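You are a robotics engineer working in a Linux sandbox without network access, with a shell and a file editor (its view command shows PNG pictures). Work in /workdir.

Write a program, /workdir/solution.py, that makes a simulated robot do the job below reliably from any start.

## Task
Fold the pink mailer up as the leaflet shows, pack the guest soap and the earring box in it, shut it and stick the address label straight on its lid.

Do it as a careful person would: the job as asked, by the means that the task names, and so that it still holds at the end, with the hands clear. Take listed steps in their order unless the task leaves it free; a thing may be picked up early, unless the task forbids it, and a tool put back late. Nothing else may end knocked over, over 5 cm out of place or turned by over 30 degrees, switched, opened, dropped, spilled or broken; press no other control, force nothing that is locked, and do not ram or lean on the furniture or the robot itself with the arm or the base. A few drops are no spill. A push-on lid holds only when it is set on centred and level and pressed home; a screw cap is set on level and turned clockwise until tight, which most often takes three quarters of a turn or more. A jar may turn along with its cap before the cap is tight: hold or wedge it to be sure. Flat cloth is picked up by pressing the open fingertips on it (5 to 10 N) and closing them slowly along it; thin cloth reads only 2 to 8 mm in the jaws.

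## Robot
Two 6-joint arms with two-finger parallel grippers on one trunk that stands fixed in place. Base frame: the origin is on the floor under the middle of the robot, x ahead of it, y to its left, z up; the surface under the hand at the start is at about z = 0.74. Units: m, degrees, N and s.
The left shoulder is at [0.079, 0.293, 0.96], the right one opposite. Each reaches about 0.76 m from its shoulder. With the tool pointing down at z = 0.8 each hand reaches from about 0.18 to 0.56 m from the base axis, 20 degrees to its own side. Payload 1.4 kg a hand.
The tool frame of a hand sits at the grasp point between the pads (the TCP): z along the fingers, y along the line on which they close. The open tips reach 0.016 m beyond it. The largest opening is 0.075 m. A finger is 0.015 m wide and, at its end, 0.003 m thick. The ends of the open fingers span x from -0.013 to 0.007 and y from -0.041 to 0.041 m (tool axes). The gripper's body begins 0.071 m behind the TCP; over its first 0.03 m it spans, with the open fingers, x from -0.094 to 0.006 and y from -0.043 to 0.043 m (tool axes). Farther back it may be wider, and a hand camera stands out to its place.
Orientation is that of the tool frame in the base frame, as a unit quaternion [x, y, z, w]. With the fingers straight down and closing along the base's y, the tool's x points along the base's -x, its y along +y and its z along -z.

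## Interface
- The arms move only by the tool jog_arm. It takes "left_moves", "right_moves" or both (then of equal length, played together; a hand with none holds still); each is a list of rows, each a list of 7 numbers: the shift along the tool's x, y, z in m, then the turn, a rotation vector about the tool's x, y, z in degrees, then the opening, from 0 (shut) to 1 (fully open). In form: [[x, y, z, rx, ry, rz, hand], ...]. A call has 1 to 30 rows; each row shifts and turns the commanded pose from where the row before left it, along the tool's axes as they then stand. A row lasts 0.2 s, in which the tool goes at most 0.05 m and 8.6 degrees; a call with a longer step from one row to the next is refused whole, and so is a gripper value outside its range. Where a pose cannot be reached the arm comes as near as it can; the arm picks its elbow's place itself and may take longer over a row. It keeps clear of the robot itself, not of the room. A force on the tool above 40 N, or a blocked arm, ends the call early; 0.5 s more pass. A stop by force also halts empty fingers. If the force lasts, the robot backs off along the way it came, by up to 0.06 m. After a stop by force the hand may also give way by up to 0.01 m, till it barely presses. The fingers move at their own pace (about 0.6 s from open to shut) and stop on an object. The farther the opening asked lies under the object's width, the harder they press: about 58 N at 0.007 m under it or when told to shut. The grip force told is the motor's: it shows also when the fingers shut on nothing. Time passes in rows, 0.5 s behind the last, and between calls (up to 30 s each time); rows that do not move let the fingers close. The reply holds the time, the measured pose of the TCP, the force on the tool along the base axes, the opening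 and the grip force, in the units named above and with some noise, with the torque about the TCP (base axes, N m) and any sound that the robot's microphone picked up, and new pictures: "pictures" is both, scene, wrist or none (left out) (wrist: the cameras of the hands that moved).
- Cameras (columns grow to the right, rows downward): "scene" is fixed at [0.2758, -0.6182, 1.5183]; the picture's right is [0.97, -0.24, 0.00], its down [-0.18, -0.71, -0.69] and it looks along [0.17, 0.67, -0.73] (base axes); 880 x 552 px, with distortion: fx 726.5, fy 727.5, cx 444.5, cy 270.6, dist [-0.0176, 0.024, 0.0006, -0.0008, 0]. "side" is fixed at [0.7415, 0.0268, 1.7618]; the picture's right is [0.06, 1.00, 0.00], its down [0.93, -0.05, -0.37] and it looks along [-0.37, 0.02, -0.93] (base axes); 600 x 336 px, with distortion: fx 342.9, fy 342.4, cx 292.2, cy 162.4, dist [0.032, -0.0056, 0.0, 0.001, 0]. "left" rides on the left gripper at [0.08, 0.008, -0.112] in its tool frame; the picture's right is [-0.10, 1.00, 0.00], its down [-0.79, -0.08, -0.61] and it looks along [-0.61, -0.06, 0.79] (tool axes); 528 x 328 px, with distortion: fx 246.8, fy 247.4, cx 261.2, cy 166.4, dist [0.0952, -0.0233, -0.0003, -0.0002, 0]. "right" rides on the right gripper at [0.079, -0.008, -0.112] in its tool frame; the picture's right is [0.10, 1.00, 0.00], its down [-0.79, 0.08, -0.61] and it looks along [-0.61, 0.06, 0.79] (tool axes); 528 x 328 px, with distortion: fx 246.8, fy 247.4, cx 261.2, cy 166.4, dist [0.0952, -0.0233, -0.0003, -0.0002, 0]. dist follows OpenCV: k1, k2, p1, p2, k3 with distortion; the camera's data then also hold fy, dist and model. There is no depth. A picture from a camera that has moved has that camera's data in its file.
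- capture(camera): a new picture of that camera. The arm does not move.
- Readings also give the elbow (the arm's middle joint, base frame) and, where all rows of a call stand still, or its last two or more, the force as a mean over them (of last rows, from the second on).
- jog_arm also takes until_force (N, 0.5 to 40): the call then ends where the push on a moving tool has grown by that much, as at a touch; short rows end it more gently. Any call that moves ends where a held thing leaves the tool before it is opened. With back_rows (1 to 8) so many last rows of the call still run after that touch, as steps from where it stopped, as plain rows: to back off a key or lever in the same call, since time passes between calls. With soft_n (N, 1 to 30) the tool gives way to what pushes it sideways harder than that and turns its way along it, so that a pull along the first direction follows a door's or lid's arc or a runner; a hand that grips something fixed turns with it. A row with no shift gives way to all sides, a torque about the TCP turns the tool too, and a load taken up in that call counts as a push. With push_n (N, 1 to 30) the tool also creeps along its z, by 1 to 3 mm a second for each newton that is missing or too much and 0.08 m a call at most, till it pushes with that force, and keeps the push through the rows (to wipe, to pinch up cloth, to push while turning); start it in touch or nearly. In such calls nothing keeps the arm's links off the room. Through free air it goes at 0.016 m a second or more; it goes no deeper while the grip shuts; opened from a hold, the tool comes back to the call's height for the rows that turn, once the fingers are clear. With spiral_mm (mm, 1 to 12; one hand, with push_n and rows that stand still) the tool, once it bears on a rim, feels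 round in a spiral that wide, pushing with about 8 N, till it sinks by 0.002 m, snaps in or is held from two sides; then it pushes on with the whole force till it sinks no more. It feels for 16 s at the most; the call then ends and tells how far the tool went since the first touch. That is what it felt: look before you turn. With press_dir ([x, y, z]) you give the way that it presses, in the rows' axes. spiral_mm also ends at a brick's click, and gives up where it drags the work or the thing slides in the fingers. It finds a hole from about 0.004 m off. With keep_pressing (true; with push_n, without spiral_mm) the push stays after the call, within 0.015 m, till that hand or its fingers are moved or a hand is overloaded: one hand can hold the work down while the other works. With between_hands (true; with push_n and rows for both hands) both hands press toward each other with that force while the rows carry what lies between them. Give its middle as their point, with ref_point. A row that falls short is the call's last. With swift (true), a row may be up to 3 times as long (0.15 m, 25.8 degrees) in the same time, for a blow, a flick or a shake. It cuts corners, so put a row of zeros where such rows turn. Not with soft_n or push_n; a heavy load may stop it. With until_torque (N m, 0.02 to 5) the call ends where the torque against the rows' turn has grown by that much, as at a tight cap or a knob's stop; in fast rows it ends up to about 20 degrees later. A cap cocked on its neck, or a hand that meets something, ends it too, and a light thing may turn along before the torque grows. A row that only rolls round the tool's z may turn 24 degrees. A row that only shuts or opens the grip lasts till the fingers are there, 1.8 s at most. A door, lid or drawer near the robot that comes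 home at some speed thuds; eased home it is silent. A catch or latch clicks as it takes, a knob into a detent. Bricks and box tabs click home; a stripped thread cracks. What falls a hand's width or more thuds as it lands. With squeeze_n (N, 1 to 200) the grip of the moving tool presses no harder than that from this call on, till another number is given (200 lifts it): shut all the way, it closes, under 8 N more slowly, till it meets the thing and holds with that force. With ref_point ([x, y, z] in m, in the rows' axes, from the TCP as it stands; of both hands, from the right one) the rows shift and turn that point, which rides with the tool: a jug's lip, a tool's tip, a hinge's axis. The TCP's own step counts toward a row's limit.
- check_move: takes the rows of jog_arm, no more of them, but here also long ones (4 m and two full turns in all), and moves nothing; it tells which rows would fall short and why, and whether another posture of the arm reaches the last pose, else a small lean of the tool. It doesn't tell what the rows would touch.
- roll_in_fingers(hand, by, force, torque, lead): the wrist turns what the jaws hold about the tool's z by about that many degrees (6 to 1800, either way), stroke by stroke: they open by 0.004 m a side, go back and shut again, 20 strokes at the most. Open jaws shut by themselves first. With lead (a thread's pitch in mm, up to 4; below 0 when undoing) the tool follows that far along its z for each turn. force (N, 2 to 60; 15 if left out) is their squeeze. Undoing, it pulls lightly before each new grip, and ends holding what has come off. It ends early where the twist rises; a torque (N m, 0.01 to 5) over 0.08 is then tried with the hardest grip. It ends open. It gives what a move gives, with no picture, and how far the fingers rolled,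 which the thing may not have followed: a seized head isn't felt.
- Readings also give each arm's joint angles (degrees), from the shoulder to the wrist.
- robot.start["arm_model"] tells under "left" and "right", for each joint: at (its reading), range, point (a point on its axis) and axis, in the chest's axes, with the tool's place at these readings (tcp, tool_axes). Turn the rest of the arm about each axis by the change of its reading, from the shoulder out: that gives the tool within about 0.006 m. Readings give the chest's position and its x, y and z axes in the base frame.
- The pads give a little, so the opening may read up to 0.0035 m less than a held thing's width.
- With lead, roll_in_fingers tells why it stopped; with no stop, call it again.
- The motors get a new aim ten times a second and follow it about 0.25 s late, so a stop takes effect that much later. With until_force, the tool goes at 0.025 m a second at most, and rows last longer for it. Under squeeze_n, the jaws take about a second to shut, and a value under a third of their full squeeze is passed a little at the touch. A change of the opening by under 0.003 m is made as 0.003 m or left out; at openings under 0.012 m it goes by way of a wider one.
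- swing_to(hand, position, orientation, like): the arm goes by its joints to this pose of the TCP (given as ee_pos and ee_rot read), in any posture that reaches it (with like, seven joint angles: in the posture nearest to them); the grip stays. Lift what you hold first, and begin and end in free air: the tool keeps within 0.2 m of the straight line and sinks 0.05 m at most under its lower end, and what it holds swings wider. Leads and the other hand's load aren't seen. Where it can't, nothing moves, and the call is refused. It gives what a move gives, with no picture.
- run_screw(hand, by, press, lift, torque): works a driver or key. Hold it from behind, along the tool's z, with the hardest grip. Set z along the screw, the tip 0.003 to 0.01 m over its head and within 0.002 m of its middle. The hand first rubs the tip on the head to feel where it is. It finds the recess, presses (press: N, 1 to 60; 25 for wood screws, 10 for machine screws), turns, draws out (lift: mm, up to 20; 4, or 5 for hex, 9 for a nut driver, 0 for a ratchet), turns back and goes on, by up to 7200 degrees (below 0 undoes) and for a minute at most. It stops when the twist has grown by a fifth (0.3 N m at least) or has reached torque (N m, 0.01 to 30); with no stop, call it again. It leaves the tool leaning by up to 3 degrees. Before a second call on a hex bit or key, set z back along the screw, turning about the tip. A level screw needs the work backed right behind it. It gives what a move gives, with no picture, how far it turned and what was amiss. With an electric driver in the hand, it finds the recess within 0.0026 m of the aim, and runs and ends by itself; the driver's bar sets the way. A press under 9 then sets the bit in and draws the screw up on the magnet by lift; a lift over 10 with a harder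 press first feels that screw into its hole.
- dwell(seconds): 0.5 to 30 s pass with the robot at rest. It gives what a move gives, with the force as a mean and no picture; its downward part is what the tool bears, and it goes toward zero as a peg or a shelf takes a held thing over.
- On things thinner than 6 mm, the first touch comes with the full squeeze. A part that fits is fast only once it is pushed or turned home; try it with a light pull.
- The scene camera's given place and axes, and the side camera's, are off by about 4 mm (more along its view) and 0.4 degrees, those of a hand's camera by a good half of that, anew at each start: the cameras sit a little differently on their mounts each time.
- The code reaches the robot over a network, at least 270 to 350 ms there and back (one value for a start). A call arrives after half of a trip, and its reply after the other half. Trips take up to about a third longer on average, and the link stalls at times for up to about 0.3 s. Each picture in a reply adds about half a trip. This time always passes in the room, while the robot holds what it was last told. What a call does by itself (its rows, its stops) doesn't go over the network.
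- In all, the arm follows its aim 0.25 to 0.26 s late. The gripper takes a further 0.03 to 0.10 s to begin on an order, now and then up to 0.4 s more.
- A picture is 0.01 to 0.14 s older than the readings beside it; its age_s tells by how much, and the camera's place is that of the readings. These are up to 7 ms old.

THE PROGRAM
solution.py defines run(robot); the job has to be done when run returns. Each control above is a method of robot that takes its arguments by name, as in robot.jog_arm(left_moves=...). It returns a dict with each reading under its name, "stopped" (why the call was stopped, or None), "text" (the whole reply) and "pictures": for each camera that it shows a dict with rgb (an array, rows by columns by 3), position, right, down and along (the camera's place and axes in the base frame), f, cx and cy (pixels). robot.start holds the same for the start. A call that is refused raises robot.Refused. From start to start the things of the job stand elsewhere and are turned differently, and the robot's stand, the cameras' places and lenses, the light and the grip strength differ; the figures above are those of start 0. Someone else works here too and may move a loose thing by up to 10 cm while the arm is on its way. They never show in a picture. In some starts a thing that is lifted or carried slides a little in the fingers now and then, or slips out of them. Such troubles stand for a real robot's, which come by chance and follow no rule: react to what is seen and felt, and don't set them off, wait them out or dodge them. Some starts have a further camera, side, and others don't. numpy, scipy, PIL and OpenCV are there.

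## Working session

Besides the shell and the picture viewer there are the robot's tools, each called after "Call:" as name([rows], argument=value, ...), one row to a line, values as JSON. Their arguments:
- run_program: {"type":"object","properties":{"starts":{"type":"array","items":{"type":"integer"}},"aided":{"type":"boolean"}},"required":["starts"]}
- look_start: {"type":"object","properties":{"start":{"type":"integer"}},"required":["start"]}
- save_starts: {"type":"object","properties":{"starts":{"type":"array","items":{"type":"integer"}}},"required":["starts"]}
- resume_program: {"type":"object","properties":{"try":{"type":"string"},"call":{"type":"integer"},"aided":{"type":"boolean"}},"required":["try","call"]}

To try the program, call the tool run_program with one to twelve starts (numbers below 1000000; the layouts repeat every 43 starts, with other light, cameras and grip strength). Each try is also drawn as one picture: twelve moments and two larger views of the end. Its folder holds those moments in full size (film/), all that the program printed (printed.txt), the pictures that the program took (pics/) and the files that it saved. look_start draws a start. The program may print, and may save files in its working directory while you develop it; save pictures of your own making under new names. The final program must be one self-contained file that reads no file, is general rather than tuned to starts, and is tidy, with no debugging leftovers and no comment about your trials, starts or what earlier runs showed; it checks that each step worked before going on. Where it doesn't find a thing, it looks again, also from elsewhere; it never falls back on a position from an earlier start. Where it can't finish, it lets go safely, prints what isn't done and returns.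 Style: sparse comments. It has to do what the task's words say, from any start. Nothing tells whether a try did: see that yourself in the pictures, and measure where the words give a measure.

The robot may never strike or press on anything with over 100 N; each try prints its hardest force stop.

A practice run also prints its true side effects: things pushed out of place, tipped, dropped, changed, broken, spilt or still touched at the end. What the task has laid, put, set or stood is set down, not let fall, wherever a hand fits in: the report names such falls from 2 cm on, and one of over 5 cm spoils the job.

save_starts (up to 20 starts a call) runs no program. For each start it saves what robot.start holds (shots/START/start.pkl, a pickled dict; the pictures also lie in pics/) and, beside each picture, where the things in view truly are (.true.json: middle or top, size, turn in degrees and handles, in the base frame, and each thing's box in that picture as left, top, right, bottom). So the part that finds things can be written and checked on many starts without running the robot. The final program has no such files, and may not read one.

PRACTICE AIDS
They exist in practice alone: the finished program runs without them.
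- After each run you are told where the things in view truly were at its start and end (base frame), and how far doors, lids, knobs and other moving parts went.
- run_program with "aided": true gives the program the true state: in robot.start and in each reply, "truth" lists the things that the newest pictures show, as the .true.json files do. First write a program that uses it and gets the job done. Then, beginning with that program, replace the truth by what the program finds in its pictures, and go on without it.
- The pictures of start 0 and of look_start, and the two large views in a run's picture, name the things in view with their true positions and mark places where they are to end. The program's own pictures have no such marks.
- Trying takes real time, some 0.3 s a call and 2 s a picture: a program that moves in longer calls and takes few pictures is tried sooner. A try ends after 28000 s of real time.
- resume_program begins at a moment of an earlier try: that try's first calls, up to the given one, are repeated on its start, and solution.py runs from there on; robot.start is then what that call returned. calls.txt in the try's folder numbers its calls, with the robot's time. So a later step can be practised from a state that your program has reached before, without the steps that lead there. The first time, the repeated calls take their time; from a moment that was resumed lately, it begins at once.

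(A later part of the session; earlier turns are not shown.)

```bash
cd /workdir; cat dev/core.py | sed -n 455,932p
```

```text
            if edges:
                *_, miss, weight, shown = sight.edges(frames, 4)
                total += 1.5 * weight @ np.exp(-miss ** 2 / 12) - 0.6 * shown
        return total

    def search(self, starts):
        """Moves the mailer to where it covers most card."""
        cover = lambda M: self.score(M, self.angles, False)
        self.M = self.M0 = max((climb(cover, M, (64, 32, 16, 8), 0.4) for M in starts), key=cover)

    def rethink(self, name):
        """Takes another angle for a crease if it fits clearly better."""
        h = NAMES.index(name)
        values = np.r_[self.angles[h], trial_angles(name)]
        scores = np.array([self.score(self.M, np.where(np.arange(len(NAMES)) == h, a, self.angles)) for a in values])
        best = (scores - 5 * np.minimum(abs(values - values[0]) / 20, 1)).argmax()
        self.angles[h] = self.expected[h] = values[best]
        if best:
            self.leeway[h] = 8
        return best > 0

    def follow(self, unsure):
        """Returns the share of the rim in view that is found on an edge."""
        self.refine((22, 14, 8, 5))
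        for _ in range(2):
            changed = [self.rethink(name) for name in NAMES if name in unsure]
            self.refine((12, 8, 5, 3) if any(changed) else (3, 3))
            if not any(changed) or len(changed) < 2:
                break
        self.angles = np.where(self.seen & (self.leeway > 2), self.angles, self.expected)
        found = [sight.edges(self.frames(), 4)[3:] for sight in self.sights if sight.near]
        return min((weight @ np.exp(-miss ** 2 / 12) + 15) / (shown + 25) for miss, weight, shown in found)


def finger_rim():
    rim = []
    for edge, outward in zip(FINGER_EDGES, (Y, -Y)):
        edge = np.array(edge, float)
        for a, b in zip(edge[:-1], edge[1:]):
            rim += [(a + s * (b - a), unit(b - a), outward) for s in (0.2, 0.5, 0.8)]
    rim = np.array(rim + [(FINGER_END, Y, Z)] * 3)
    return np.concatenate([rim, rim * (1, -1, 1)])


FINGERS = finger_rim()


# ---------------------------------------------------------------- arms

class Arm:
    JOINTS = [0, 1, 3, 4, 5, 6]
    STIFFNESS = vec(270, 400, 300, 17, 14, 9)

    def __init__(self, model, chest):
        pick = lambda key: np.array(model[key], float)[self.JOINTS]
        self.home, self.limits = pick("at"), pick("range")
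        self.points = at(chest, 1000 * pick("point"))
        self.axes = np.array([chest[:3, :3] @ unit(a) for a in pick("axis")])
        axes = Rotation.from_matrix(np.array(model["tool_axes"]).T).as_matrix()
        self.tool = chest @ pose(1000 * np.array(model["tcp"]), axes)
        self.error = np.zeros(6)
        self.mount = np.eye(4)

    def chain(self, q):
        T, points, axes = np.eye(4), [], []
        for p, a, turn in zip(self.points, self.axes, q - self.home):
            points.append(at(T, p))
            axes.append(T[:3, :3] @ a)
            T = T @ about(p, a * turn)
        return T @ self.tool, np.array(points), np.array(axes)

    def forward(self, q):
        return self.chain(q)[0]

    def guess(self, T):
        wrist = at(T, (-43, 0, -167))[:2] - self.points[0, :2]
        heading = np.degrees(np.arctan2(wrist[1], wrist[0]))
        roll = wrap(np.degrees(np.arctan2(-T[1, 0], -T[0, 0])) - heading)
        sense = np.sign(self.axes[0, 2])
        return vec(sense * heading, 35, 80, 50, 90, -sense * np.clip(roll, -110, 110))

    def solve(self, T, near=None):
        for q in ([] if near is None else [near]) + [self.guess(T)]:
            for _ in range(30):
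                C, points, axes = self.chain(q)
                e = np.r_[T[:3, 3] - C[:3, 3], 3 * rotvec(T[:3, :3] @ C[:3, :3].T)]
                if e @ e < 0.003:
                    return q
                J = np.c_[np.radians(np.cross(axes, C[:3, 3] - points)), 3 * axes].T
                dq = np.linalg.solve(J.T @ J + 0.002 * np.eye(6), J.T @ e)
                q = np.clip(q + dq * min(1, 25 / abs(dq).max()), self.limits[:, 0] - 6, self.limits[:, 1] + 6)
        raise Unreachable("a pose is out of reach")

    def joints_for(self, T, near=None, margin=0.5):
        """The joint readings at which the tool truly is at T."""
        q = self.solve(T, near) - self.error
        if (q < self.limits[:, 0] + margin).any() or (q > self.limits[:, 1] - margin).any():
            raise Unreachable("a pose lies beyond a joint's range")
        return q

    def joints_near(self, T, near, tip):
        """As joints_for, but where that fails the tool may turn a little about its tip."""
        def miss(q):
            C = self.forward(q + self.error)
            return np.r_[at(C, tip) - at(T, tip), 0.3 * rotvec(C[:3, :3] @ T[:3, :3].T)]

        try:
            return self.joints_for(T, near)
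        except Unreachable:
            low, high = self.limits[:, 0] + (1, 1, 20, 1, 1, 1), self.limits[:, 1] - 1
            fit = least_squares(miss, np.clip(near, low, high), bounds=(low, high), max_nfev=25)
            if np.linalg.norm(fit.fun) > 4.5:
                raise
            return fit.x

    def room(self, q):
        """How far the wrist, the gripper and its camera stay from the robot's own base."""
        T, points, _ = self.chain(q)
        parts = np.r_[points[3:], at(T, [(88, 0, -124), (-72, 24, -93), (-72, -24, -93)])]
        beyond = np.maximum(parts[:, [0, 2]] - (180, 863), 0)
        return (np.linalg.norm(beyond, axis=1) - (38, 36, 33, 20, 24, 24)).min()

    def hull(self, q):
        """Balls (centres, radii) that cover the hand and the forearm."""
        T, points, _ = self.chain(q)
        hand = np.array([(-1, 0, 12, 6), (-12, 0, -20, 18), (-18, 0, -55, 28), (-55, 0, -60, 24), (88, 0, -124, 20),
                         (40, 0, -124, 10), (-43, 0, -120, 33), *((x, y, -93, 24) for x in (-16, -72) for y in (-24, 24))])
        links = [a + s * (b - a) for a, b in zip(points[2:], points[3:]) for s in (0.25, 0.5, 0.75, 1)]
        return np.r_[at(T, hand[:, :3]), links], np.r_[hand[:, 3], [37] * len(links)]

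    def strain(self, q, force, tip, moment):
        """How far the soft joints' aim has to lead for the tool's tip to exert that force and moment."""
        T, points, axes = self.chain(q + self.error)
        return np.degrees((np.cross(axes, at(T, tip) - points) @ force / 1000 + axes @ moment) / self.STIFFNESS)

    def truly(self, q, reading):
        return self.forward(q + self.error) @ inv(self.forward(q)) @ reading


class Calibration:
    """Finds each arm's joint errors and camera seat from its pictures of the blank and of its own fingers."""

    def __init__(self, arms):
        self.arms = arms
        self.seat = {h: (np.diag([1 / 2.3 ** 2] * 3 + [1 / 0.3 ** 2] * 3), np.zeros(6)) for h in HANDS}
        self.sights, self.places, self.priors = [], [], []

    def new_place(self, M, spread):
        self.places.append(M)
        self.priors.append((M, 1 / np.asarray(spread, float) ** 2))

    def add_fingers(self, hand, view, reading):
        T0 = inv(view.T) @ reading
        T, info, good = view.fit(T0, FINGERS, (9, 5, 3), [2.3] * 3 + [0.3] * 3, fingers=True)
        if good.sum() > 20:
            H, b = self.seat[hand]
            self.seat[hand] = (H + info / 8, b + info / 8 @ offset(T0 @ inv(T)))

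    def add(self, hand, q, given, T, info):
        floor = carried(pose((0, 0, 130)))
        floor = floor @ np.diag([0.6 ** 2] * 3 + [0.2 ** 2] * 3) @ floor.T
        weight = np.linalg.inv(np.linalg.inv(info / 6 + 1e-6 * np.eye(6)) + floor)
        self.sights.append((hand, q, given, T, weight, len(self.places) - 1))

    def solve(self):
        size = 25 + 3 * len(self.places)
        for turn_no in range(4):
            H, b = np.zeros((size, size)), np.zeros(size)
            for k, hand in enumerate(HANDS):
                arm, (seat, pull) = self.arms[hand], self.seat[hand]
                joints, mount = slice(12 * k, 12 * k + 6), slice(12 * k + 6, 12 * k + 12)
                H[joints, joints] = np.diag(1 / vec(1, 2, 2.5, 3, 3, 3) ** 2)
                b[joints] = -H[joints, joints] @ arm.error
                H[mount, mount] = seat
                b[mount] = pull - seat @ offset(arm.mount)
            H[24, 24] = 1 / 1.5 ** 2
            b[24] = (TABLE - self.places[0][2, 3]) * H[24, 24]
            for i, (M, (M0, weight)) in enumerate(zip(self.places, self.priors)):
                place = slice(25 + 3 * i, 28 + 3 * i)
                H[place, place] = np.diag(weight)
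                b[place] = weight * offset(inv(M) @ M0)[[0, 1, 5]]
            self.misfit = []
            for hand, q, given, T, weight, i in self.sights:
                arm, k = self.arms[hand], HANDS.index(hand)
                C = arm.truly(q, given) @ arm.mount
                _, points, axes = arm.chain(q + arm.error)
                local = carried(inv(C))
                J = np.zeros((6, size))
                J[:, 12 * k:12 * k + 6] = local @ np.c_[np.radians(np.cross(points, axes)), axes].T
                J[:, 12 * k + 6:12 * k + 12] = np.eye(6)
                J[:, [25 + 3 * i, 26 + 3 * i, 27 + 3 * i, 24]] = -carried(inv(C) @ self.places[i])[:, [0, 1, 5, 2]]
                e = offset(inv(C) @ self.places[i] @ inv(T))
                self.misfit.append(e @ weight @ e)
                if turn_no > 1:
                    weight = weight / (1 + self.misfit[-1] / 25)
                H += J.T @ weight @ J
                b += J.T @ weight @ e
            x = np.linalg.solve(H, b)
            for k, hand in enumerate(HANDS):
                self.arms[hand].error = self.arms[hand].error + x[12 * k:12 * k + 6]
                self.arms[hand].mount = self.arms[hand].mount @ nudge(x[12 * k + 6:12 * k + 12])
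            for i, (dx, dy, turn) in enumerate(x[25:].reshape(-1, 3)):
                self.places[i] = self.places[i] @ nudge(vec(dx, dy, x[24], 0, 0, turn))
        return self.places[-1]


def table_grid(centre, half, cell, height):
    x = np.arange(-half, half + cell / 2, cell)
    gx, gy = np.meshgrid(centre[0] + x, centre[1] + x)
    return np.stack([gx, gy, np.full_like(gx, TABLE + height)], -1)


def rectangle(x, y):
    return [(-x, -y), (x, -y), (x, y), (-x, y)]


def evidence(view, kind, grid, height=0):
    """Per cell of the grid, whether a block of that kind and height stands there."""
    marks = view.marks(kind)
    return np.min([np.nan_to_num(view.from_above(marks, grid + z * Z)) for z in {0, height}], 0)


def match(seen, grid, shapes, yaws, border=20):
    """The best score and pose of the shapes on a map of evidence."""
    cell = grid[0, 1, 0] - grid[0, 0, 0]
    half = int((max(np.linalg.norm(shape, axis=1).max() for shape in shapes) + border) / cell) + 1
    padded = np.pad(seen, half).astype(np.float32)
    best = (-np.inf,)
    for yaw in yaws:
        mask = np.zeros((2 * half + 1,) * 2, np.uint8)
        R = rot((0, 0, yaw))[:2, :2]
        for shape in shapes:
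            cv2.fillPoly(mask, [np.round(16 * (np.array(shape) @ R.T / cell + half)).astype(np.int32)], 1, shift=4)
        ring = cv2.dilate(mask, np.ones((int(2 * border / cell) | 1,) * 2, np.uint8))
        score = cv2.matchTemplate(padded, 2.0 * mask.astype(np.float32) - ring, cv2.TM_CCORR) / ring.sum()
        j, i = np.unravel_index(score.argmax(), score.shape)
        if score[j, i] > best[0]:
            best = (score[j, i], flat_pose(*grid[j, i, :2], yaw))
    return best


def find_block(views, kind, size, base, centre, half, yaws=range(0, 180, 10)):
    """The score and pose of a block of that kind and size, standing at height base within half of centre."""
    grid, shape = table_grid(centre, half + 50, 4, base), rectangle(size[0] / 2, size[1] / 2)
    seen = np.array([evidence(view, kind, grid, size[2]) for view in views])
    seen = np.clip((seen + 0.5 * (seen > 0)).sum(0), -1, 1)
    seen[(grid[..., 0] > FAR) | (grid[..., 0] < NEAR)] = -1
    score, P = match(seen, grid, [shape], yaws, 10)
    corners = [(x, y, base + z) for x, y in shape for z in (0, size[2])]
    views = [(view, view.marks(kind)) for view in views if np.nan_to_num(view.sample(view.marks(kind), view.project(at(P, [Z * (base + size[2])])))) > 0]

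    def overlap(P):
        total = 0
        for view, marks in views:
            outline = cv2.convexHull(np.round(16 * view.project(at(P, corners))).astype(np.int32))
            total += marks[cv2.fillConvexPoly(np.zeros(marks.shape, np.uint8), outline, 1, shift=4) > 0].sum()
        return total

    return score, climb(overlap, P, (3, 1.5, 0.7), 1.5)


def table_edge(views):
    """The x of the table's near edge."""
    grid = table_grid((540, 0), 420, 5, 0)[:, :73]
    wood, card = (np.array([evidence(view, kind, grid) for view in views]) for kind in ("wood", "card"))
    votes = (np.where(wood > 0, 1, 0.6 * wood) * (card < 0) - 0.04).sum((0, 1))
    return grid[0, np.cumsum(votes).argmin(), 0]


def match_blank(view, grid, yaws):
    return match(evidence(view, "card", grid), grid, [panel[3] for panel in PANELS.values()], yaws)


# ---------------------------------------------------------------- moving

def facing(point, body):
    """Tool axes with the fingers along point and the gripper's body, opposite its camera, toward body."""
    z = unit(point)
    x = unit(z * (z @ body) - body)
    return np.c_[x, np.cross(z, x), z]


def leaning(*tilts):
    """The fingers' direction: down, tilted by each (direction, angle)."""
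    return unit(sum((np.asarray(d) * sin(a) / cos(a) for d, a in tilts), -Z))


def placed(M, p, R, tip=TIP):
    return M @ pose(np.asarray(p, float) - R @ tip, R)


class Rig:
    def __init__(self, robot):
        self.robot = robot
        self.reply = robot.start
        axes = Rotation.from_matrix(np.array(self.reply["chest axes"]).T).as_matrix()
        chest = pose(1000 * np.array(self.reply["chest position"]), axes)
        self.arms = {h: Arm(self.reply["arm_model"][h], chest) for h in HANDS}
        self.aim = {h: self.reading(h) for h in HANDS}
        self.gap = {h: OPEN for h in HANDS}
        self.adrift = set()
        self.clicks = 0
        self.tints = {}
        self.floor = dict.fromkeys(HANDS, 0.0)

    def reading(self, hand):
        return pose(1000 * np.array(self.reply[hand + "_ee_pos"]),
                    Rotation.from_quat(self.reply[hand + "_ee_rot"]).as_matrix())

    def joints(self, hand):
        return np.array(self.reply[hand + "_joint angles"], float)[Arm.JOINTS]

    def width(self, hand):
        return 1000 * self.reply[hand + "_width"]

    def tool(self, hand):
        return self.arms[hand].truly(self.joints(hand), self.reading(hand))

    def command(self, hand, T, force=(0, 0, 0), tip=TIP, moment=(0, 0, 0)):
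        arm = self.arms[hand]
        q = arm.joints_near(T, self.joints(hand), tip)
        lead = arm.strain(q, force, tip, moment)
        while abs(lead).max() > 0.5 and arm.room(q + lead) < 3:
            lead *= 0.85
        return arm.forward(q + lead)

    def reaches(self, hand, *poses, room=5):
        arm = self.arms[hand]
        try:
            for T in poses:
                q = arm.joints_for(T, margin=3)
                arm.solve(pose(8 * unit(T[:3, 3] - arm.points[1])) @ T, q)
                if arm.room(q) < room or q[2] > 148:
                    return False
        except Unreachable:
            return False
        return True

    def balls(self, hand, T):
        return self.arms[hand].hull(self.arms[hand].joints_for(T))

    def apart(self, left, right):
        """The clearance between the arms with their tools at these poses."""
        (a, ra), (b, rb) = self.balls("left", left), self.balls("right", right)
        return (np.linalg.norm(a[:, None] - b, axis=2) - ra[:, None] - rb).min()

    def eased(self, hand, T, most=40):
        """T, with the fingers leaning away from or toward the shoulder as far as is needed to reach it."""
        tip = at(T, TIP)
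        outward = unit((tip - self.arms[hand].points[0]) * (1, 1, 0))
        for lean in sorted(range(-most, most + 1, 4), key=lambda a: abs(a - 1)):
            leant = about(tip, np.cross(outward, Z) * lean) @ T
            if self.reaches(hand, leant):
                return leant
        raise Unreachable("a place is out of reach")

    def play(self, paths, gaps=None, rest=0, pictures="none", load=None, **options):
        """Runs rows of commanded poses. With a load named, they end where it leaves the fingers."""
        gaps = gaps or {}
        paths = {h: list(paths.get(h) or [self.aim[h]]) for h in HANDS if h in paths or h in gaps}
        count = max(len(p) for p in [*paths.values(), *map(np.atleast_1d, gaps.values())]) + rest
        pad = lambda items: list(items) + [items[-1]] * (count - len(items))
        paths = {h: pad(p) for h, p in paths.items()}
        gaps = {h: pad(np.atleast_1d(gaps.get(h, self.gap[h]))) for h in paths}
        done = 0
        while done < count:
            part, rows = {}, {}
            for h, path in paths.items():
                part[h] = [self.aim[h]]
                for T in path[done:done + 30]:
                    d = offset(inv(part[h][-1]) @ T)
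                    share = min(1, 49 / (np.linalg.norm(d[:3]) + 1e-9), 8.5 / (np.linalg.norm(d[3:]) + 1e-9))
                    part[h].append(part[h][-1] @ nudge(share * d))
                steps = [offset(inv(a) @ b) / (1000, 1000, 1000, 1, 1, 1) for a, b in zip(part[h], part[h][1:])]
                rows[h + "_moves"] = [[*map(float, s), float(np.clip(g / OPEN, 0, 1))]
                                      for s, g in zip(steps, gaps[h][done:])]
            row = min(count - done, 30)
            try:
                self.reply = self.robot.jog_arm(**rows, pictures=pictures if done + row == count else "none", **options)
            except self.robot.Refused as refusal:
                raise Blocked(str(refusal))
            self.clicks += "click" in str(self.reply.get("heard", ""))
            why = self.reply["stopped"] or "".join(str(v) for k, v in self.reply.items() if "out of reach" in k)
            named = re.search(r"row (\d+)", why)
            row = min(row, int(named.group(1))) if named else row
            done += row
            for h in paths:
                self.gap[h] = gaps[h][done - 1]
                self.aim[h] = self.reading(h) if why else part[h][row]
            if why:
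                self.adrift |= set(HANDS)
                if "left the tool" not in why:
                    raise Blocked(why)
                if load:
                    raise Trouble(f"the {load} slipped out of the fingers")

    def settle(self):
        """After a stop the commanded pose is known only roughly; a swing in free air sets it anew."""
        for hand in sorted(self.adrift):
            T = self.aim[hand]
            try:
                self.reply = self.robot.swing_to(
                    hand=hand, position=list(T[:3, 3] / 1000), like=list(self.reply[hand + "_joint angles"]),
                    orientation=list(Rotation.from_matrix(T[:3, :3]).as_quat()))
            except self.robot.Refused:
                continue
            self.adrift.discard(hand)

    def line(self, hand, commands, step=35.0, turn=8.0, start=None):
        path, last = [], self.aim[hand] if start is None else start
        for T in commands:
            d = offset(inv(last) @ T)
            n = max(1, int(np.ceil(max(np.linalg.norm(d[:3]) / step, np.linalg.norm(d[3:]) / turn) - 1e-6)))
            path += [blend(last, T, (i + 1) / n) for i in range(n)]
            last = T
        return path

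    def route(self, hand, poses, step=35.0, turn=8.0, start=None):
        return self.line(hand, [self.command(hand, T) for T in poses], step, turn, start)

    def swing(self, hand, T, start=None):
        """Rows to T on which the tool goes straight and the wrist rolls the way that its range allows."""
        arm = self.arms[hand]
        start = self.aim[hand] if start is None else start
        a, b = arm.solve(start, self.joints(hand)), arm.joints_for(T)
        end = arm.forward(b)
        for n in range(1, 80):
            d = offset(inv(start) @ end)
            if n < max(np.linalg.norm(d[:3]) / 45, np.linalg.norm(d[3:]) / 8.3):
                continue
            path = [start] + [arm.forward(a + (b - a) * (i + 1) / n) for i in range(n)]
            for i, P in enumerate(path[1:]):
                P[2, 3] = max(P[2, 3], start[2, 3] + (end[2, 3] - start[2, 3]) * (i + 1) / n - 3)
            steps = np.array([offset(inv(p) @ q) for p, q in zip(path, path[1:])])
            if np.linalg.norm(steps[:, :3], axis=1).max() < 48 and np.linalg.norm(steps[:, 3:], axis=1).max() < 8.5:
                return path[1:]
        raise Unreachable("no way to a pose")

    def rise(self, hand, height, step=30.0):
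        lack = height - at(self.tool(hand), TIP)[2]
        if lack < 8:
            return []
        try:
            return self.route(hand, [self.eased(hand, pose(Z * lack) @ self.tool(hand))], step)
        except Unreachable:
            return self.line(hand, [pose(Z * lack) @ self.reading(hand)], step)

    def cross(self, hand, T, height, step=30.0, start=None):
        """Rows across at a clear height and down to T."""
        above = self.eased(hand, pose(Z * max(0, height - at(T, TIP)[2])) @ T)
        path = self.swing(hand, above, start)
        return path if np.allclose(above, T) else path + self.route(hand, [T], step, start=path[-1])

    def view(self, camera):
        pictures = self.reply.setdefault("pictures", {})
        if camera not in pictures:
            pictures[camera] = self.robot.capture(camera=camera)["pictures"][camera]
        return View(pictures[camera], self.tints.get(camera, CARD_TINT))

    def balance(self, camera, M):
        """Learns a camera's tint from the blank at M and the table round it."""
        view, colours = self.look(camera), []
        for kind, beyond, shade in (("card", -15, 0), ("wood", 15, vec(-0.04, 0.08, -0.26))):
            u = view.project(at(M, OUTLINE[:, 0] + beyond * OUTLINE[:, 2]))
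            u = u[(view.sample(view.colour(kind), u) > 0) & (view.sample(view.rgb[..., 0].astype(float), u) < 238)]
            colours += list(np.stack([view.sample(view.log[..., i], u) for i in range(3)], 1) - shade)
        if len(colours) > 30:
            self.tints[camera] = self.tints.get(camera, CARD_TINT) + np.median(colours - np.mean(colours, 1)[:, None], 0)

    def look(self, camera):
        """A picture with its camera's true place."""
        view = self.view(camera)
        if camera in HANDS:
            view.T = self.camera(camera, view)
        return view

    def camera(self, hand, view):
        return self.arms[hand].truly(self.joints(hand), view.T) @ self.arms[hand].mount
```

```bash
cd /workdir; cat dev/first.py; cat dev/sol_hybrid.py; cat /tmp/edlib.py; cat dev/show.py
```

```text
"dev top level: dry runs, and hybrid runs in which vision is logged against the truth"
import job,warnings; warnings.simplefilter("ignore")
from job import *
from harness import *
fake=lambda j:isinstance(j.robot.rb,Fake)
TRUE={'label':'address label'}
def true_state(t,A):
    c=1000*np.array(t['centre']); A=dict(A)
    rock=t['tilt'] if t['tilt']>2 and c[2]>743.5 else 0; A['base']=rock
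    if 'back' in A: A['back']-=rock
    return flat_pose(c[0],c[1],t['yaw'])@pose((0,-51.5*(1-cos(rock)),0)),A
class Dev:
    bias=np.eye(4); HELP=True
    def note(j,e):
        j.robot.say('TROUBLE',str(e)[:110],[f'{x.name}:{x.lineno}' for x in traceback.extract_tb(e.__traceback__)][1:5]); return e
    def truth(j,n):
        n=TRUE.get(n,n); t=j.robot.O.get(n) or common.load(startno()%43)[1][n]
        return j.bias@flat_pose(1000*t['centre'][0],1000*t['centre'][1],t['yaw'])@pose(R=rot(Z*90*(n=='guest soap')))
    def calibrate(j):
        ok=super().calibrate()
        if fake(j): return True
        t=j.robot.fresh.get('pink mailer')
        if t: j.bias=j.M@inv(true_state(t,{})[0]); j.robot.say('   calibrated',ok,'bias',offset(inv(true_state(t,{})[0])@j.M)[[0,1,2,5]],*[j.arms[h].error for h in HANDS])
        return ok
    def locate(j,*unsure,free=False):
        if fake(j): j.loose|=set(unsure); return
        before=dict(j.angles); t0=time.process_time(); err=None
        try: super().locate(*unsure,free=free)
        except Trouble as e: err=e
        p=j.robot; t=p.fresh.get('pink mailer'); out=f"   see{'F' if free else ''} {j.share:.2f} {time.process_time()-t0:.1f}s"
        A=truth_of({'truth':p.fresh.values()})[1]
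        if t:
            M,A=true_state(t,A); M=j.bias@M; d=offset(inv(M)@j.M)[[0,1,5]]; out+=f' {np.round(d).astype(int)}'
            if j.HELP and (np.hypot(*d[:2])>9 or abs(d[2])>5): j.M=M; out+=' HELPED'; err=None
        else: A.pop('back',0)
        for n,a in A.items():
            e=j.angles[n]-a
            if abs(e)>(4 if n in('back','lid','front') else 8):
                out+=f" {short(n) if n!='base' else 'R'}:{j.angles[n]:.0f}/{a:.0f}"
                if j.HELP and abs(e)>20 and (n in unsure or free and n in j.loose) and n!='base' and 'top' not in n and 'inner' not in n: j.angles[n]=a; out+='HELPED'
        p.say(out); p.sights.append(dict(n=p.n,before=before,unsure=unsure,free=free,M=j.M,angles=dict(j.angles)))
        if err: raise err
    def seek(j,name,views,guess=None):
        if fake(j): return j.truth(name)
        return super().seek(name,views,guess)
    def inside(j,name):
        d=(inv(j.M)@(j.things[name] if fake(j) else j.truth(name)))[:2,3]; true=tuple(d) if (abs(d)<(70,36)).all() else None
        if fake(j): return true
        r=super().inside(name)
        if j.HELP and (bool(r)!=bool(true) or r and np.linalg.norm(d-r)>9): j.robot.say('   inside HELPED',r,true); j.things[name]=turned_like(j.truth(name),j.M,name); return true
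        return r
    def label_fit(j):
        if fake(j): return (0,0,0)
        r=super().label_fit(); j.robot.say('   label fit',r and np.array(r),'true',offset(inv(j.M@LABEL_PLACE)@turned_like(j.truth('label'),j.M,'label'))[[0,1,5]]); return r
def spy(j):
    old=job.find_block
    def find(views,kind,size,base,centre,half,*a):
        if fake(j): return 0.9,(j.feeder if kind=='label' else j.things[kind])
        s,P=old(views,kind,size,base,centre,half,*a); T=j.truth(kind)
        j.robot.say(f'   find {kind.split()[-1]} {s:.2f}',np.round(offset(inv(T)@turned_like(P,T,kind))[[0,1,5]]).astype(int)); return s,P
    job.find_block=find
def faked(cls):
    "in dry runs the ops are taken to work"
    cls.sight=lambda *a,**k:True; cls.balance=lambda *a:0; cls.look=lambda j,h:View(j.robot.start['pictures']['scene'])
    cls.holds=lambda *a:1; cls.chase=lambda *a:0
    Stroke.rebase=lambda s,t=0:s; Stroke.stay=lambda s:0; Stroke.touched=lambda s,h:0; Stroke.reached=lambda s:s.p
    def wide(n,w):
        old=getattr(cls,n)
        def g(j,*a):
            j.width=lambda h:w(*a)
            try: return old(j,*a)
            finally: j.__dict__.pop('width',None)
        g.__name__=n; setattr(cls,n,g)
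    wide('put',lambda n,*a:SIZES[n][0]); wide('fold_wing',lambda *a:6); wide('shut_lid',lambda *a:30)
    ot=cls.take_label
    def tl(j,R):
        Stroke.reached=lambda s:s.p+12*Z*(s.force[2]>8)
        try: return ot(j,R)
        finally: Stroke.reached=lambda s:s.p
    cls.take_label=tl
    op=cls.pin_wall
    def pw(j,h):
        Stroke.reached=lambda s:s.p+5*Z
        try: return op(j,h)
        finally: Stroke.reached=lambda s:s.p
    cls.pin_wall=pw
    oh=cls.haul
    def haul(j,g,*S):
        keep=[(s.p,s.R) for s in S]; oh(j,g,*S)
        for s,k in zip(S,keep): s.p,s.R=k
    cls.haul=haul
    ol=cls.lock_side
    def lock(j,st,*a): ol(j,st,*a); j.locked.add(st.hand)
    cls.lock_side=lock
    of=cls.fold_front
    def ff(j,h): of(j,h); j.angles.update(base=15,back=0)
    ff.__name__='fold_front'; cls.fold_front=ff
STAGES=['prepare','arrange','make_creases','make_walls','fill','shut','label']
def script(j,frm=0,to=7):
    if fake(j) and not hasattr(type(j),'isfaked'): faked(type(j)); type(j).isfaked=1
    spy(j)
    for n in STAGES[frm:to]:
        j.robot.force=n in getattr(j,'FORCE',())
        try: getattr(j,n)()
        except Trouble as e:
            j.note(e); j.robot.say('## FAILED',n)
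            if not (n=='shut' and j.lid_angle()>72): return j.clear()
        j.robot.say('##','labelled' if n=='label' else n,f"{j.reply['clock']:.0f}s",j.M[:2,3],round(yaw_of(j.M)),*([j.edge,j.leaflet[:2,3]] if n=='prepare' else [j.work[:2,3]] if n=='arrange' else []))
import sys; sys.path.insert(0,'/workdir/dev')
from first import *
class J(Dev,Job): FORCE=('shut','label'); HELP=False
def run(robot): runjob(robot,J,script)
import re
class F:
    def __init__(s,p): s.p='/workdir/dev/'+p; s.t=open(s.p).read()
    def rep(s,a,b,n=1):
        assert s.t.count(a)>=1,a
        assert n!=1 or s.t.count(a)==1,('many',a)
        s.t=s.t.replace(a,b)
    def body(s,name,new):
        m=re.search(r'    def '+name+r'\(.*?(?=\n    def |\n\nclass |\n\ndef |\Z)',s.t,re.S); assert m,name
        s.t=s.t[:m.start()]+new.strip('\n')+('\n' if new.strip() else '')+s.t[m.end()+(0 if new.strip() else 1):]
    def save(s): open(s.p,'w').write(s.t)
"show.py RUN [from-to | regex]: log lines with only the angles that changed"
import sys,glob,re
arg=sys.argv[2] if len(sys.argv)>2 else '0-9999'; rng=re.fullmatch(r'(\d+)-(\d+)',arg)
for d in sorted(glob.glob(f'/workdir/runs/{sys.argv[1]}*')):
    print('==',d.split('/')[-1]); last={}; cur={}; n=0; on=False
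    for l in open(d+'/log.txt'):
        l=l.rstrip(); cur.update(re.findall(r' ([A-Za-z]{1,3})=(-?\d+)',l))
        if re.match(r'\d+ \d+s',l):
            n=int(l.split()[0]); ch={k:v for k,v in sorted(cur.items()) if abs(int(v)-int(last.get(k,0)))>1}
            l=re.sub(r' [A-Za-z]{1,3}=-?\d+','',l); l=re.sub(r'(-?\d+\.\d?)(?=[ \]])',lambda m:str(round(float(m.group(1)))),l); l=re.sub(r' +\]',']',re.sub(r'\[ +','[',re.sub(' +',' ',l)))
            if 'retreat' in l: l=re.sub(r' [lr]\[-?(1[7-9]|20)\d -?\d+ [12]\d\d\] F\[[^\]]*\] w\d+','',l)
            l=l.replace('(right hand): the force on the tool passed its limit','R').replace('(left hand): the force on the tool passed its limit','L')+' '+' '.join(f'{k}={v}' for k,v in ch.items())
            on=int(rng[1])<=n<=int(rng[2]) if rng else bool(re.search(arg,l))
            if ' look:' in l and not ch: continue
            if on: print('\n'+l[:230],end=''); last.update(ch)
            elif rng: last.update(ch)
        elif l.startswith('  '):
            if on or not rng and re.search(arg,l): print(' |'+l[2:150],end='')
        elif on: print('\n'+l[:100],end='')
    print()
```

```bash
cd /workdir; grep -nE "TROUBLE|FAILED|Error|^##" runs/059_start188/log.txt runs/059_start193/log.txt runs/059_start187/log.txt runs/059_start192/log.txt | cut -c1-220; cat /tmp/tk.py
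```

```text
runs/059_start188/log.txt:13:## prepare 24s [ 407.1 -137.8] -63 187.0 [696. -60.]
runs/059_start188/log.txt:52:## arrange 108s [402.9  -2.9] -88 [400.  10.]
runs/059_start188/log.txt:90:TROUBLE the front wall did not come up ['fold_front:427']
runs/059_start188/log.txt:154:## make_creases 371s [401.5  12.6] -91
runs/059_start188/log.txt:208:## make_walls 482s [391.3   6.9] -94
runs/059_start188/log.txt:245:## fill 549s [400.9  10.6] -96
runs/059_start188/log.txt:286:TROUBLE stopped in row 4 (left hand): the force on the tool passed its limit at 40 N (the readings are from after the  ['fold_tuck:720', 'run:255', 'play:847']
runs/059_start188/log.txt:300:TROUBLE stopped in row 6 (left hand): the force on the tool passed its limit at 40 N (the readings are from after the  ['fold_tuck:716', 'watch:242', 'run:255', 'play:847']
runs/059_start188/log.txt:308:TROUBLE fold tuck failed: stopped in row 6 (left hand): the force on the tool passed its limit at 40 N (the readings a ['shut:1214', 'crease:1150', 'until:1147']
runs/059_start188/log.txt:309:## FAILED shut
runs/059_start193/log.txt:16:## prepare 28s [472.3 -25.4] 64 282.0 [ 750. -132.]
runs/059_start193/log.txt:85:## arrange 167s [411.    0.7] -85 [402.  10.]
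runs/059_start193/log.txt:153:## make_creases 372s [406.    8.2] -94
runs/059_start193/log.txt:228:## make_walls 511s [394.5   3.6] -90
runs/059_start193/log.txt:265:## fill 577s [400.7   3. ] -91
runs/059_start193/log.txt:330:TROUBLE fold tuck failed: it did not take ['shut:1214', 'crease:1150', 'until:1147']
runs/059_start193/log.txt:331:## FAILED shut
runs/059_start187/log.txt:19:## prepare 31s [428.4 -57.2] -41 232.0 [ 660.9 -105.7]
runs/059_start187/log.txt:62:## arrange 121s [391.5  22.4] -85 [385.  30.]
runs/059_start187/log.txt:130:## make_creases 324s [390.9  33.3] -96
runs/059_start187/log.txt:190:## make_walls 450s [393.6  14.1] -93
runs/059_start187/log.txt:227:## fill 517s [409.7  13.6] -93
runs/059_start187/log.txt:272:TROUBLE stopped in row 12 (left hand): the force on the tool passed its limit at 40 N (the readings are from after the ['fold_tuck:723', 'leave:697', 'run:255', 'play:847']
runs/059_start187/log.txt:345:## shut 782s [432.   10.1] -96
runs/059_start187/log.txt:357:TROUBLE the label is not where it was ['apply_label:1328', 'take_label:1268']
runs/059_start187/log.txt:362:TROUBLE the label is not where it was ['apply_label:1328', 'take_label:1268']
runs/059_start187/log.txt:406:TROUBLE apply label failed: the label is not where it was ['label:1334', 'until:1147']
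runs/059_start187/log.txt:407:## FAILED label
runs/059_start192/log.txt:13:## prepare 24s [434.6  53.1] -85 292.0 [774.1  -8.1]
runs/059_start192/log.txt:30:## arrange 58s [417.4  25. ] -87 [402.  10.]
runs/059_start192/log.txt:107:## make_creases 273s [400.   10.9] -91
runs/059_start192/log.txt:169:## make_walls 402s [401.6  11. ] -95
runs/059_start192/log.txt:221:## fill 499s [409.4  13.2] -96
runs/059_start192/log.txt:312:## shut 734s [419.3  12.8] -101
runs/059_start192/log.txt:333:TROUBLE a pose lies beyond a joint's range ['apply_label:1329', 'lay_label:1295', 'label_pin:1250', '<genexpr>:1250']
runs/059_start192/log.txt:342:TROUBLE a pose lies beyond a joint's range ['apply_label:1329', 'lay_label:1295', 'label_pin:1250', '<genexpr>:1250']
runs/059_start192/log.txt:351:TROUBLE a pose lies beyond a joint's range ['apply_label:1329', 'lay_label:1295', 'label_pin:1250', '<genexpr>:1250']
runs/059_start192/log.txt:355:TROUBLE apply label failed: a pose lies beyond a joint's range ['label:1334', 'until:1147']
runs/059_start192/log.txt:356:## FAILED label
import sys,pickle,glob; sys.path.insert(0,'/workdir/dev')
from first import *
for d in sys.argv[1:]:
    L=pickle.load(open(f'/workdir/runs/{d}/log.pkl','rb')); S=pickle.load(open(f'/workdir/runs/{d}/states.pkl','rb')); print('==',d); idx=[i for i,e in enumerate(L) if e['tag'].startswith('fold_tuck')]; idx=sorted(set(idx)|{i-1 for i in idx}|{i-2 for i in idx if L[i-1]['tag'].startswith('chase')})
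    for i in idx[:9]:
        e=L[i]
        if not e.get('truth') or 'right_moves' not in e.get('kw',{}): continue
        t,A,O=truth_of(e); st=pickle.loads(S[e['n']]); j=Job.__new__(Job); j.__dict__.update(st); j.reply=e
        M=st.get('bias',np.eye(4))@true_state(t,{})[0] if t else j.M; A=e['A']; T=inv(M)@j.tool('right'); f=at(T,TIP); P=panel_poses({'back':A['back'],'lid':A['lid'],'tuck':A['tuck']}); ft=at(inv(P['tuck']),f)
        print(e['n'],e['tag'][:14].ljust(14),f"L{A['lid']:.0f} T{A['tuck']:.0f} tip{f} r={ft[1]-212:.0f},{ft[2]:.0f} F{M[:3,:3].T@e['right_contact_force']} Fl{M[:3,:3].T@e['left_contact_force']} aim{at(inv(M)@j.arms['right'].truly(j.arms['right'].solve(j.aim['right'],j.joints('right')),j.aim['right']),TIP)}", 'dM',offset(inv(M)@e['M'])[[0,1,5]].round(), t and t['tilt'])
```

```bash
cd /workdir; python3 dev/show.py 059_start188 'fold_tuck|hold_lid|chase|leave|slide|bring' | cut -c1-330 | tail -32; python3 dev/show.py 059_start193 'fold_tuck|hold_lid|chase|leave' | cut -c1-330 | tail -32
```

```text
== 059_start188

26 85s slide:1034 l[-190 -6 2] F[-2 0 5] w0 r[181 -2 7] F[-2 -1 14] w0 M(5,-9,-2) 
29 94s slide:1050 l[-232 20 14] F[2 2 -2] w0 r[150 -14 19] F[1 4 -2] w0 M(10,-2,-2) 
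31 100s slide:1034 l[-187 -6 2] F[-2 -3 8] w0 r[185 -5 6] F[0 -1 11] w0 M(7,-3,-1) 
33 105s slide:1050 l[-196 3 14] F[2 4 -2] w0 r[182 -10 18] F[0 0 -3] w0 M(9,-1,-2) 
179 564s fold_tuck:720 l[-64 53 104] F[-1 -4 -1] w2 r[33 13 149] F[1 -3 2] w0 M(7,4,-1) soap(-39,8,13,91,t0) box(24,9,13,0,t0) B=90 F=89 L=-2 LBE=90 LFE=90 LI=98 LT=81 LW=90 RBE=89 RFE=89 RI=98 RT=82 RW=90 T=39
180 567s fold_tuck:722 l[-64 53 104] F[1 -4 0] w2 r[24 9 240] F[0 0 -2] w0 M(7,3,-1) soap(-39,7,13,90,t0) box(24,8,13,0,t0) T=34
181 570s leave:697 l[-145 52 150] F[1 -2 -2] w44 M(7,3,-1) soap(-39,7,12,90,t0) box(25,8,12,0,t0) 
189 595s fold_tuck:720 l[-62 51 104] F[3 -6 0] w2 r[33 13 148] F[-1 1 2] w0 M(7,1,-1) soap(-39,5,12,90,t0) box(24,5,12,-0,t0) 
190 598s fold_tuck:722 l[-63 52 105] F[1 -4 1] w2 r[25 9 241] F[-1 3 0] w0 M(7,2,-2) soap(-39,6,12,90,t0) box(23,6,12,-0,t0) 
191 601s leave:697 l[-145 52 153] F[1 -9 -1] w46 M(8,2,-2) box(24,5,12,-0,t0) 
199 626s fold_tuck:720 l[-60 49 103] F[1 -1 -4] w2 r[35 2 147] F[1 -2 0] w0 M(13,-8,-1) soap(-35,-7,12,91,t0) box(28,-5,12,1,t0) STOP row 4 L at 40 L=-0 T=32
TROUBLE stopped in row 4 (left hand): the force on the tool passed its limit at 40 N (the readings a
== 059_start193

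202 599s fold_tuck:720 l[-62 54 106] F[0 2 0] w2 r[35 10 144] F[0 0 2] w0 M(-3,-2,2) soap(-33,4,11,-88,t0) box(31,6,11,-0,t0) B=91 F=89 LBE=90 LFE=90 LI=97 LT=82 LW=90 RBE=89 RFE=90 RI=99 RT=81 RW=90 T=34
203 602s fold_tuck:722 l[-62 54 106] F[2 -3 0] w2 r[26 6 235] F[-1 2 -3] w0 M(-3,-3,1) soap(-33,3,11,-88,t0) box(32,5,11,-1,t0) T=32
204 605s leave:697 l[-146 51 151] F[-1 4 0] w46 M(-3,-3,1) 
212 629s fold_tuck:720 l[-62 52 106] F[0 -1 1] w2 r[35 8 142] F[1 -4 1] w0 M(-6,-3,2) soap(-33,1,11,-89,t0) box(31,4,11,-1,t0) L=2
213 632s fold_tuck:722 l[-63 52 106] F[1 -4 2] w2 r[27 -3 233] F[0 0 -2] w0 M(-6,-4,2) soap(-34,1,11,-89,t0) box(30,3,11,-2,t0) 
214 636s leave:697 l[-146 48 150] F[0 0 -3] w44 M(-6,-4,2) 
222 659s fold_tuck:720 l[-62 51 108] F[1 -4 1] w2 r[35 4 140] F[2 -6 1] w0 M(-6,-2,1) soap(-34,-1,11,-88,t0) box(30,1,11,-1,t0) L=4 T=34
223 662s fold_tuck:722 l[-63 50 108] F[-2 5 4] w2 r[26 -7 232] F[-2 5 0] w0 M(-7,-4,1) soap(-34,-2,11,-88,t0) box(30,0,12,-1,t0) 
224 666s leave:697 l[-146 47 150] F[0 1 -2] w43 M(-7,-5,1) box(30,0,11,-1,t0) L=1
232 690s fold_tuck:720 l[-64 52 107] F[-2 5 2] w2 r[34 6 141] F[2 -6 2] w0 M(-8,-2,1) soap(-35,-5,11,-88,t0) box(30,-2,11,-1,t0) L=4
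233 693s fold_tuck:722 l[-64 52 107] F[1 -6 1] w2 r[26 -8 231] F[-2 6 1] w0 M(-7,-3,1) soap(-34,-6,11,-88,t0) box(30,-4,11,-1,t0) 
234 696s leave:697 l[-146 48 151] F[-1 7 -2] w43 M(-7,-3,1) L=1
```

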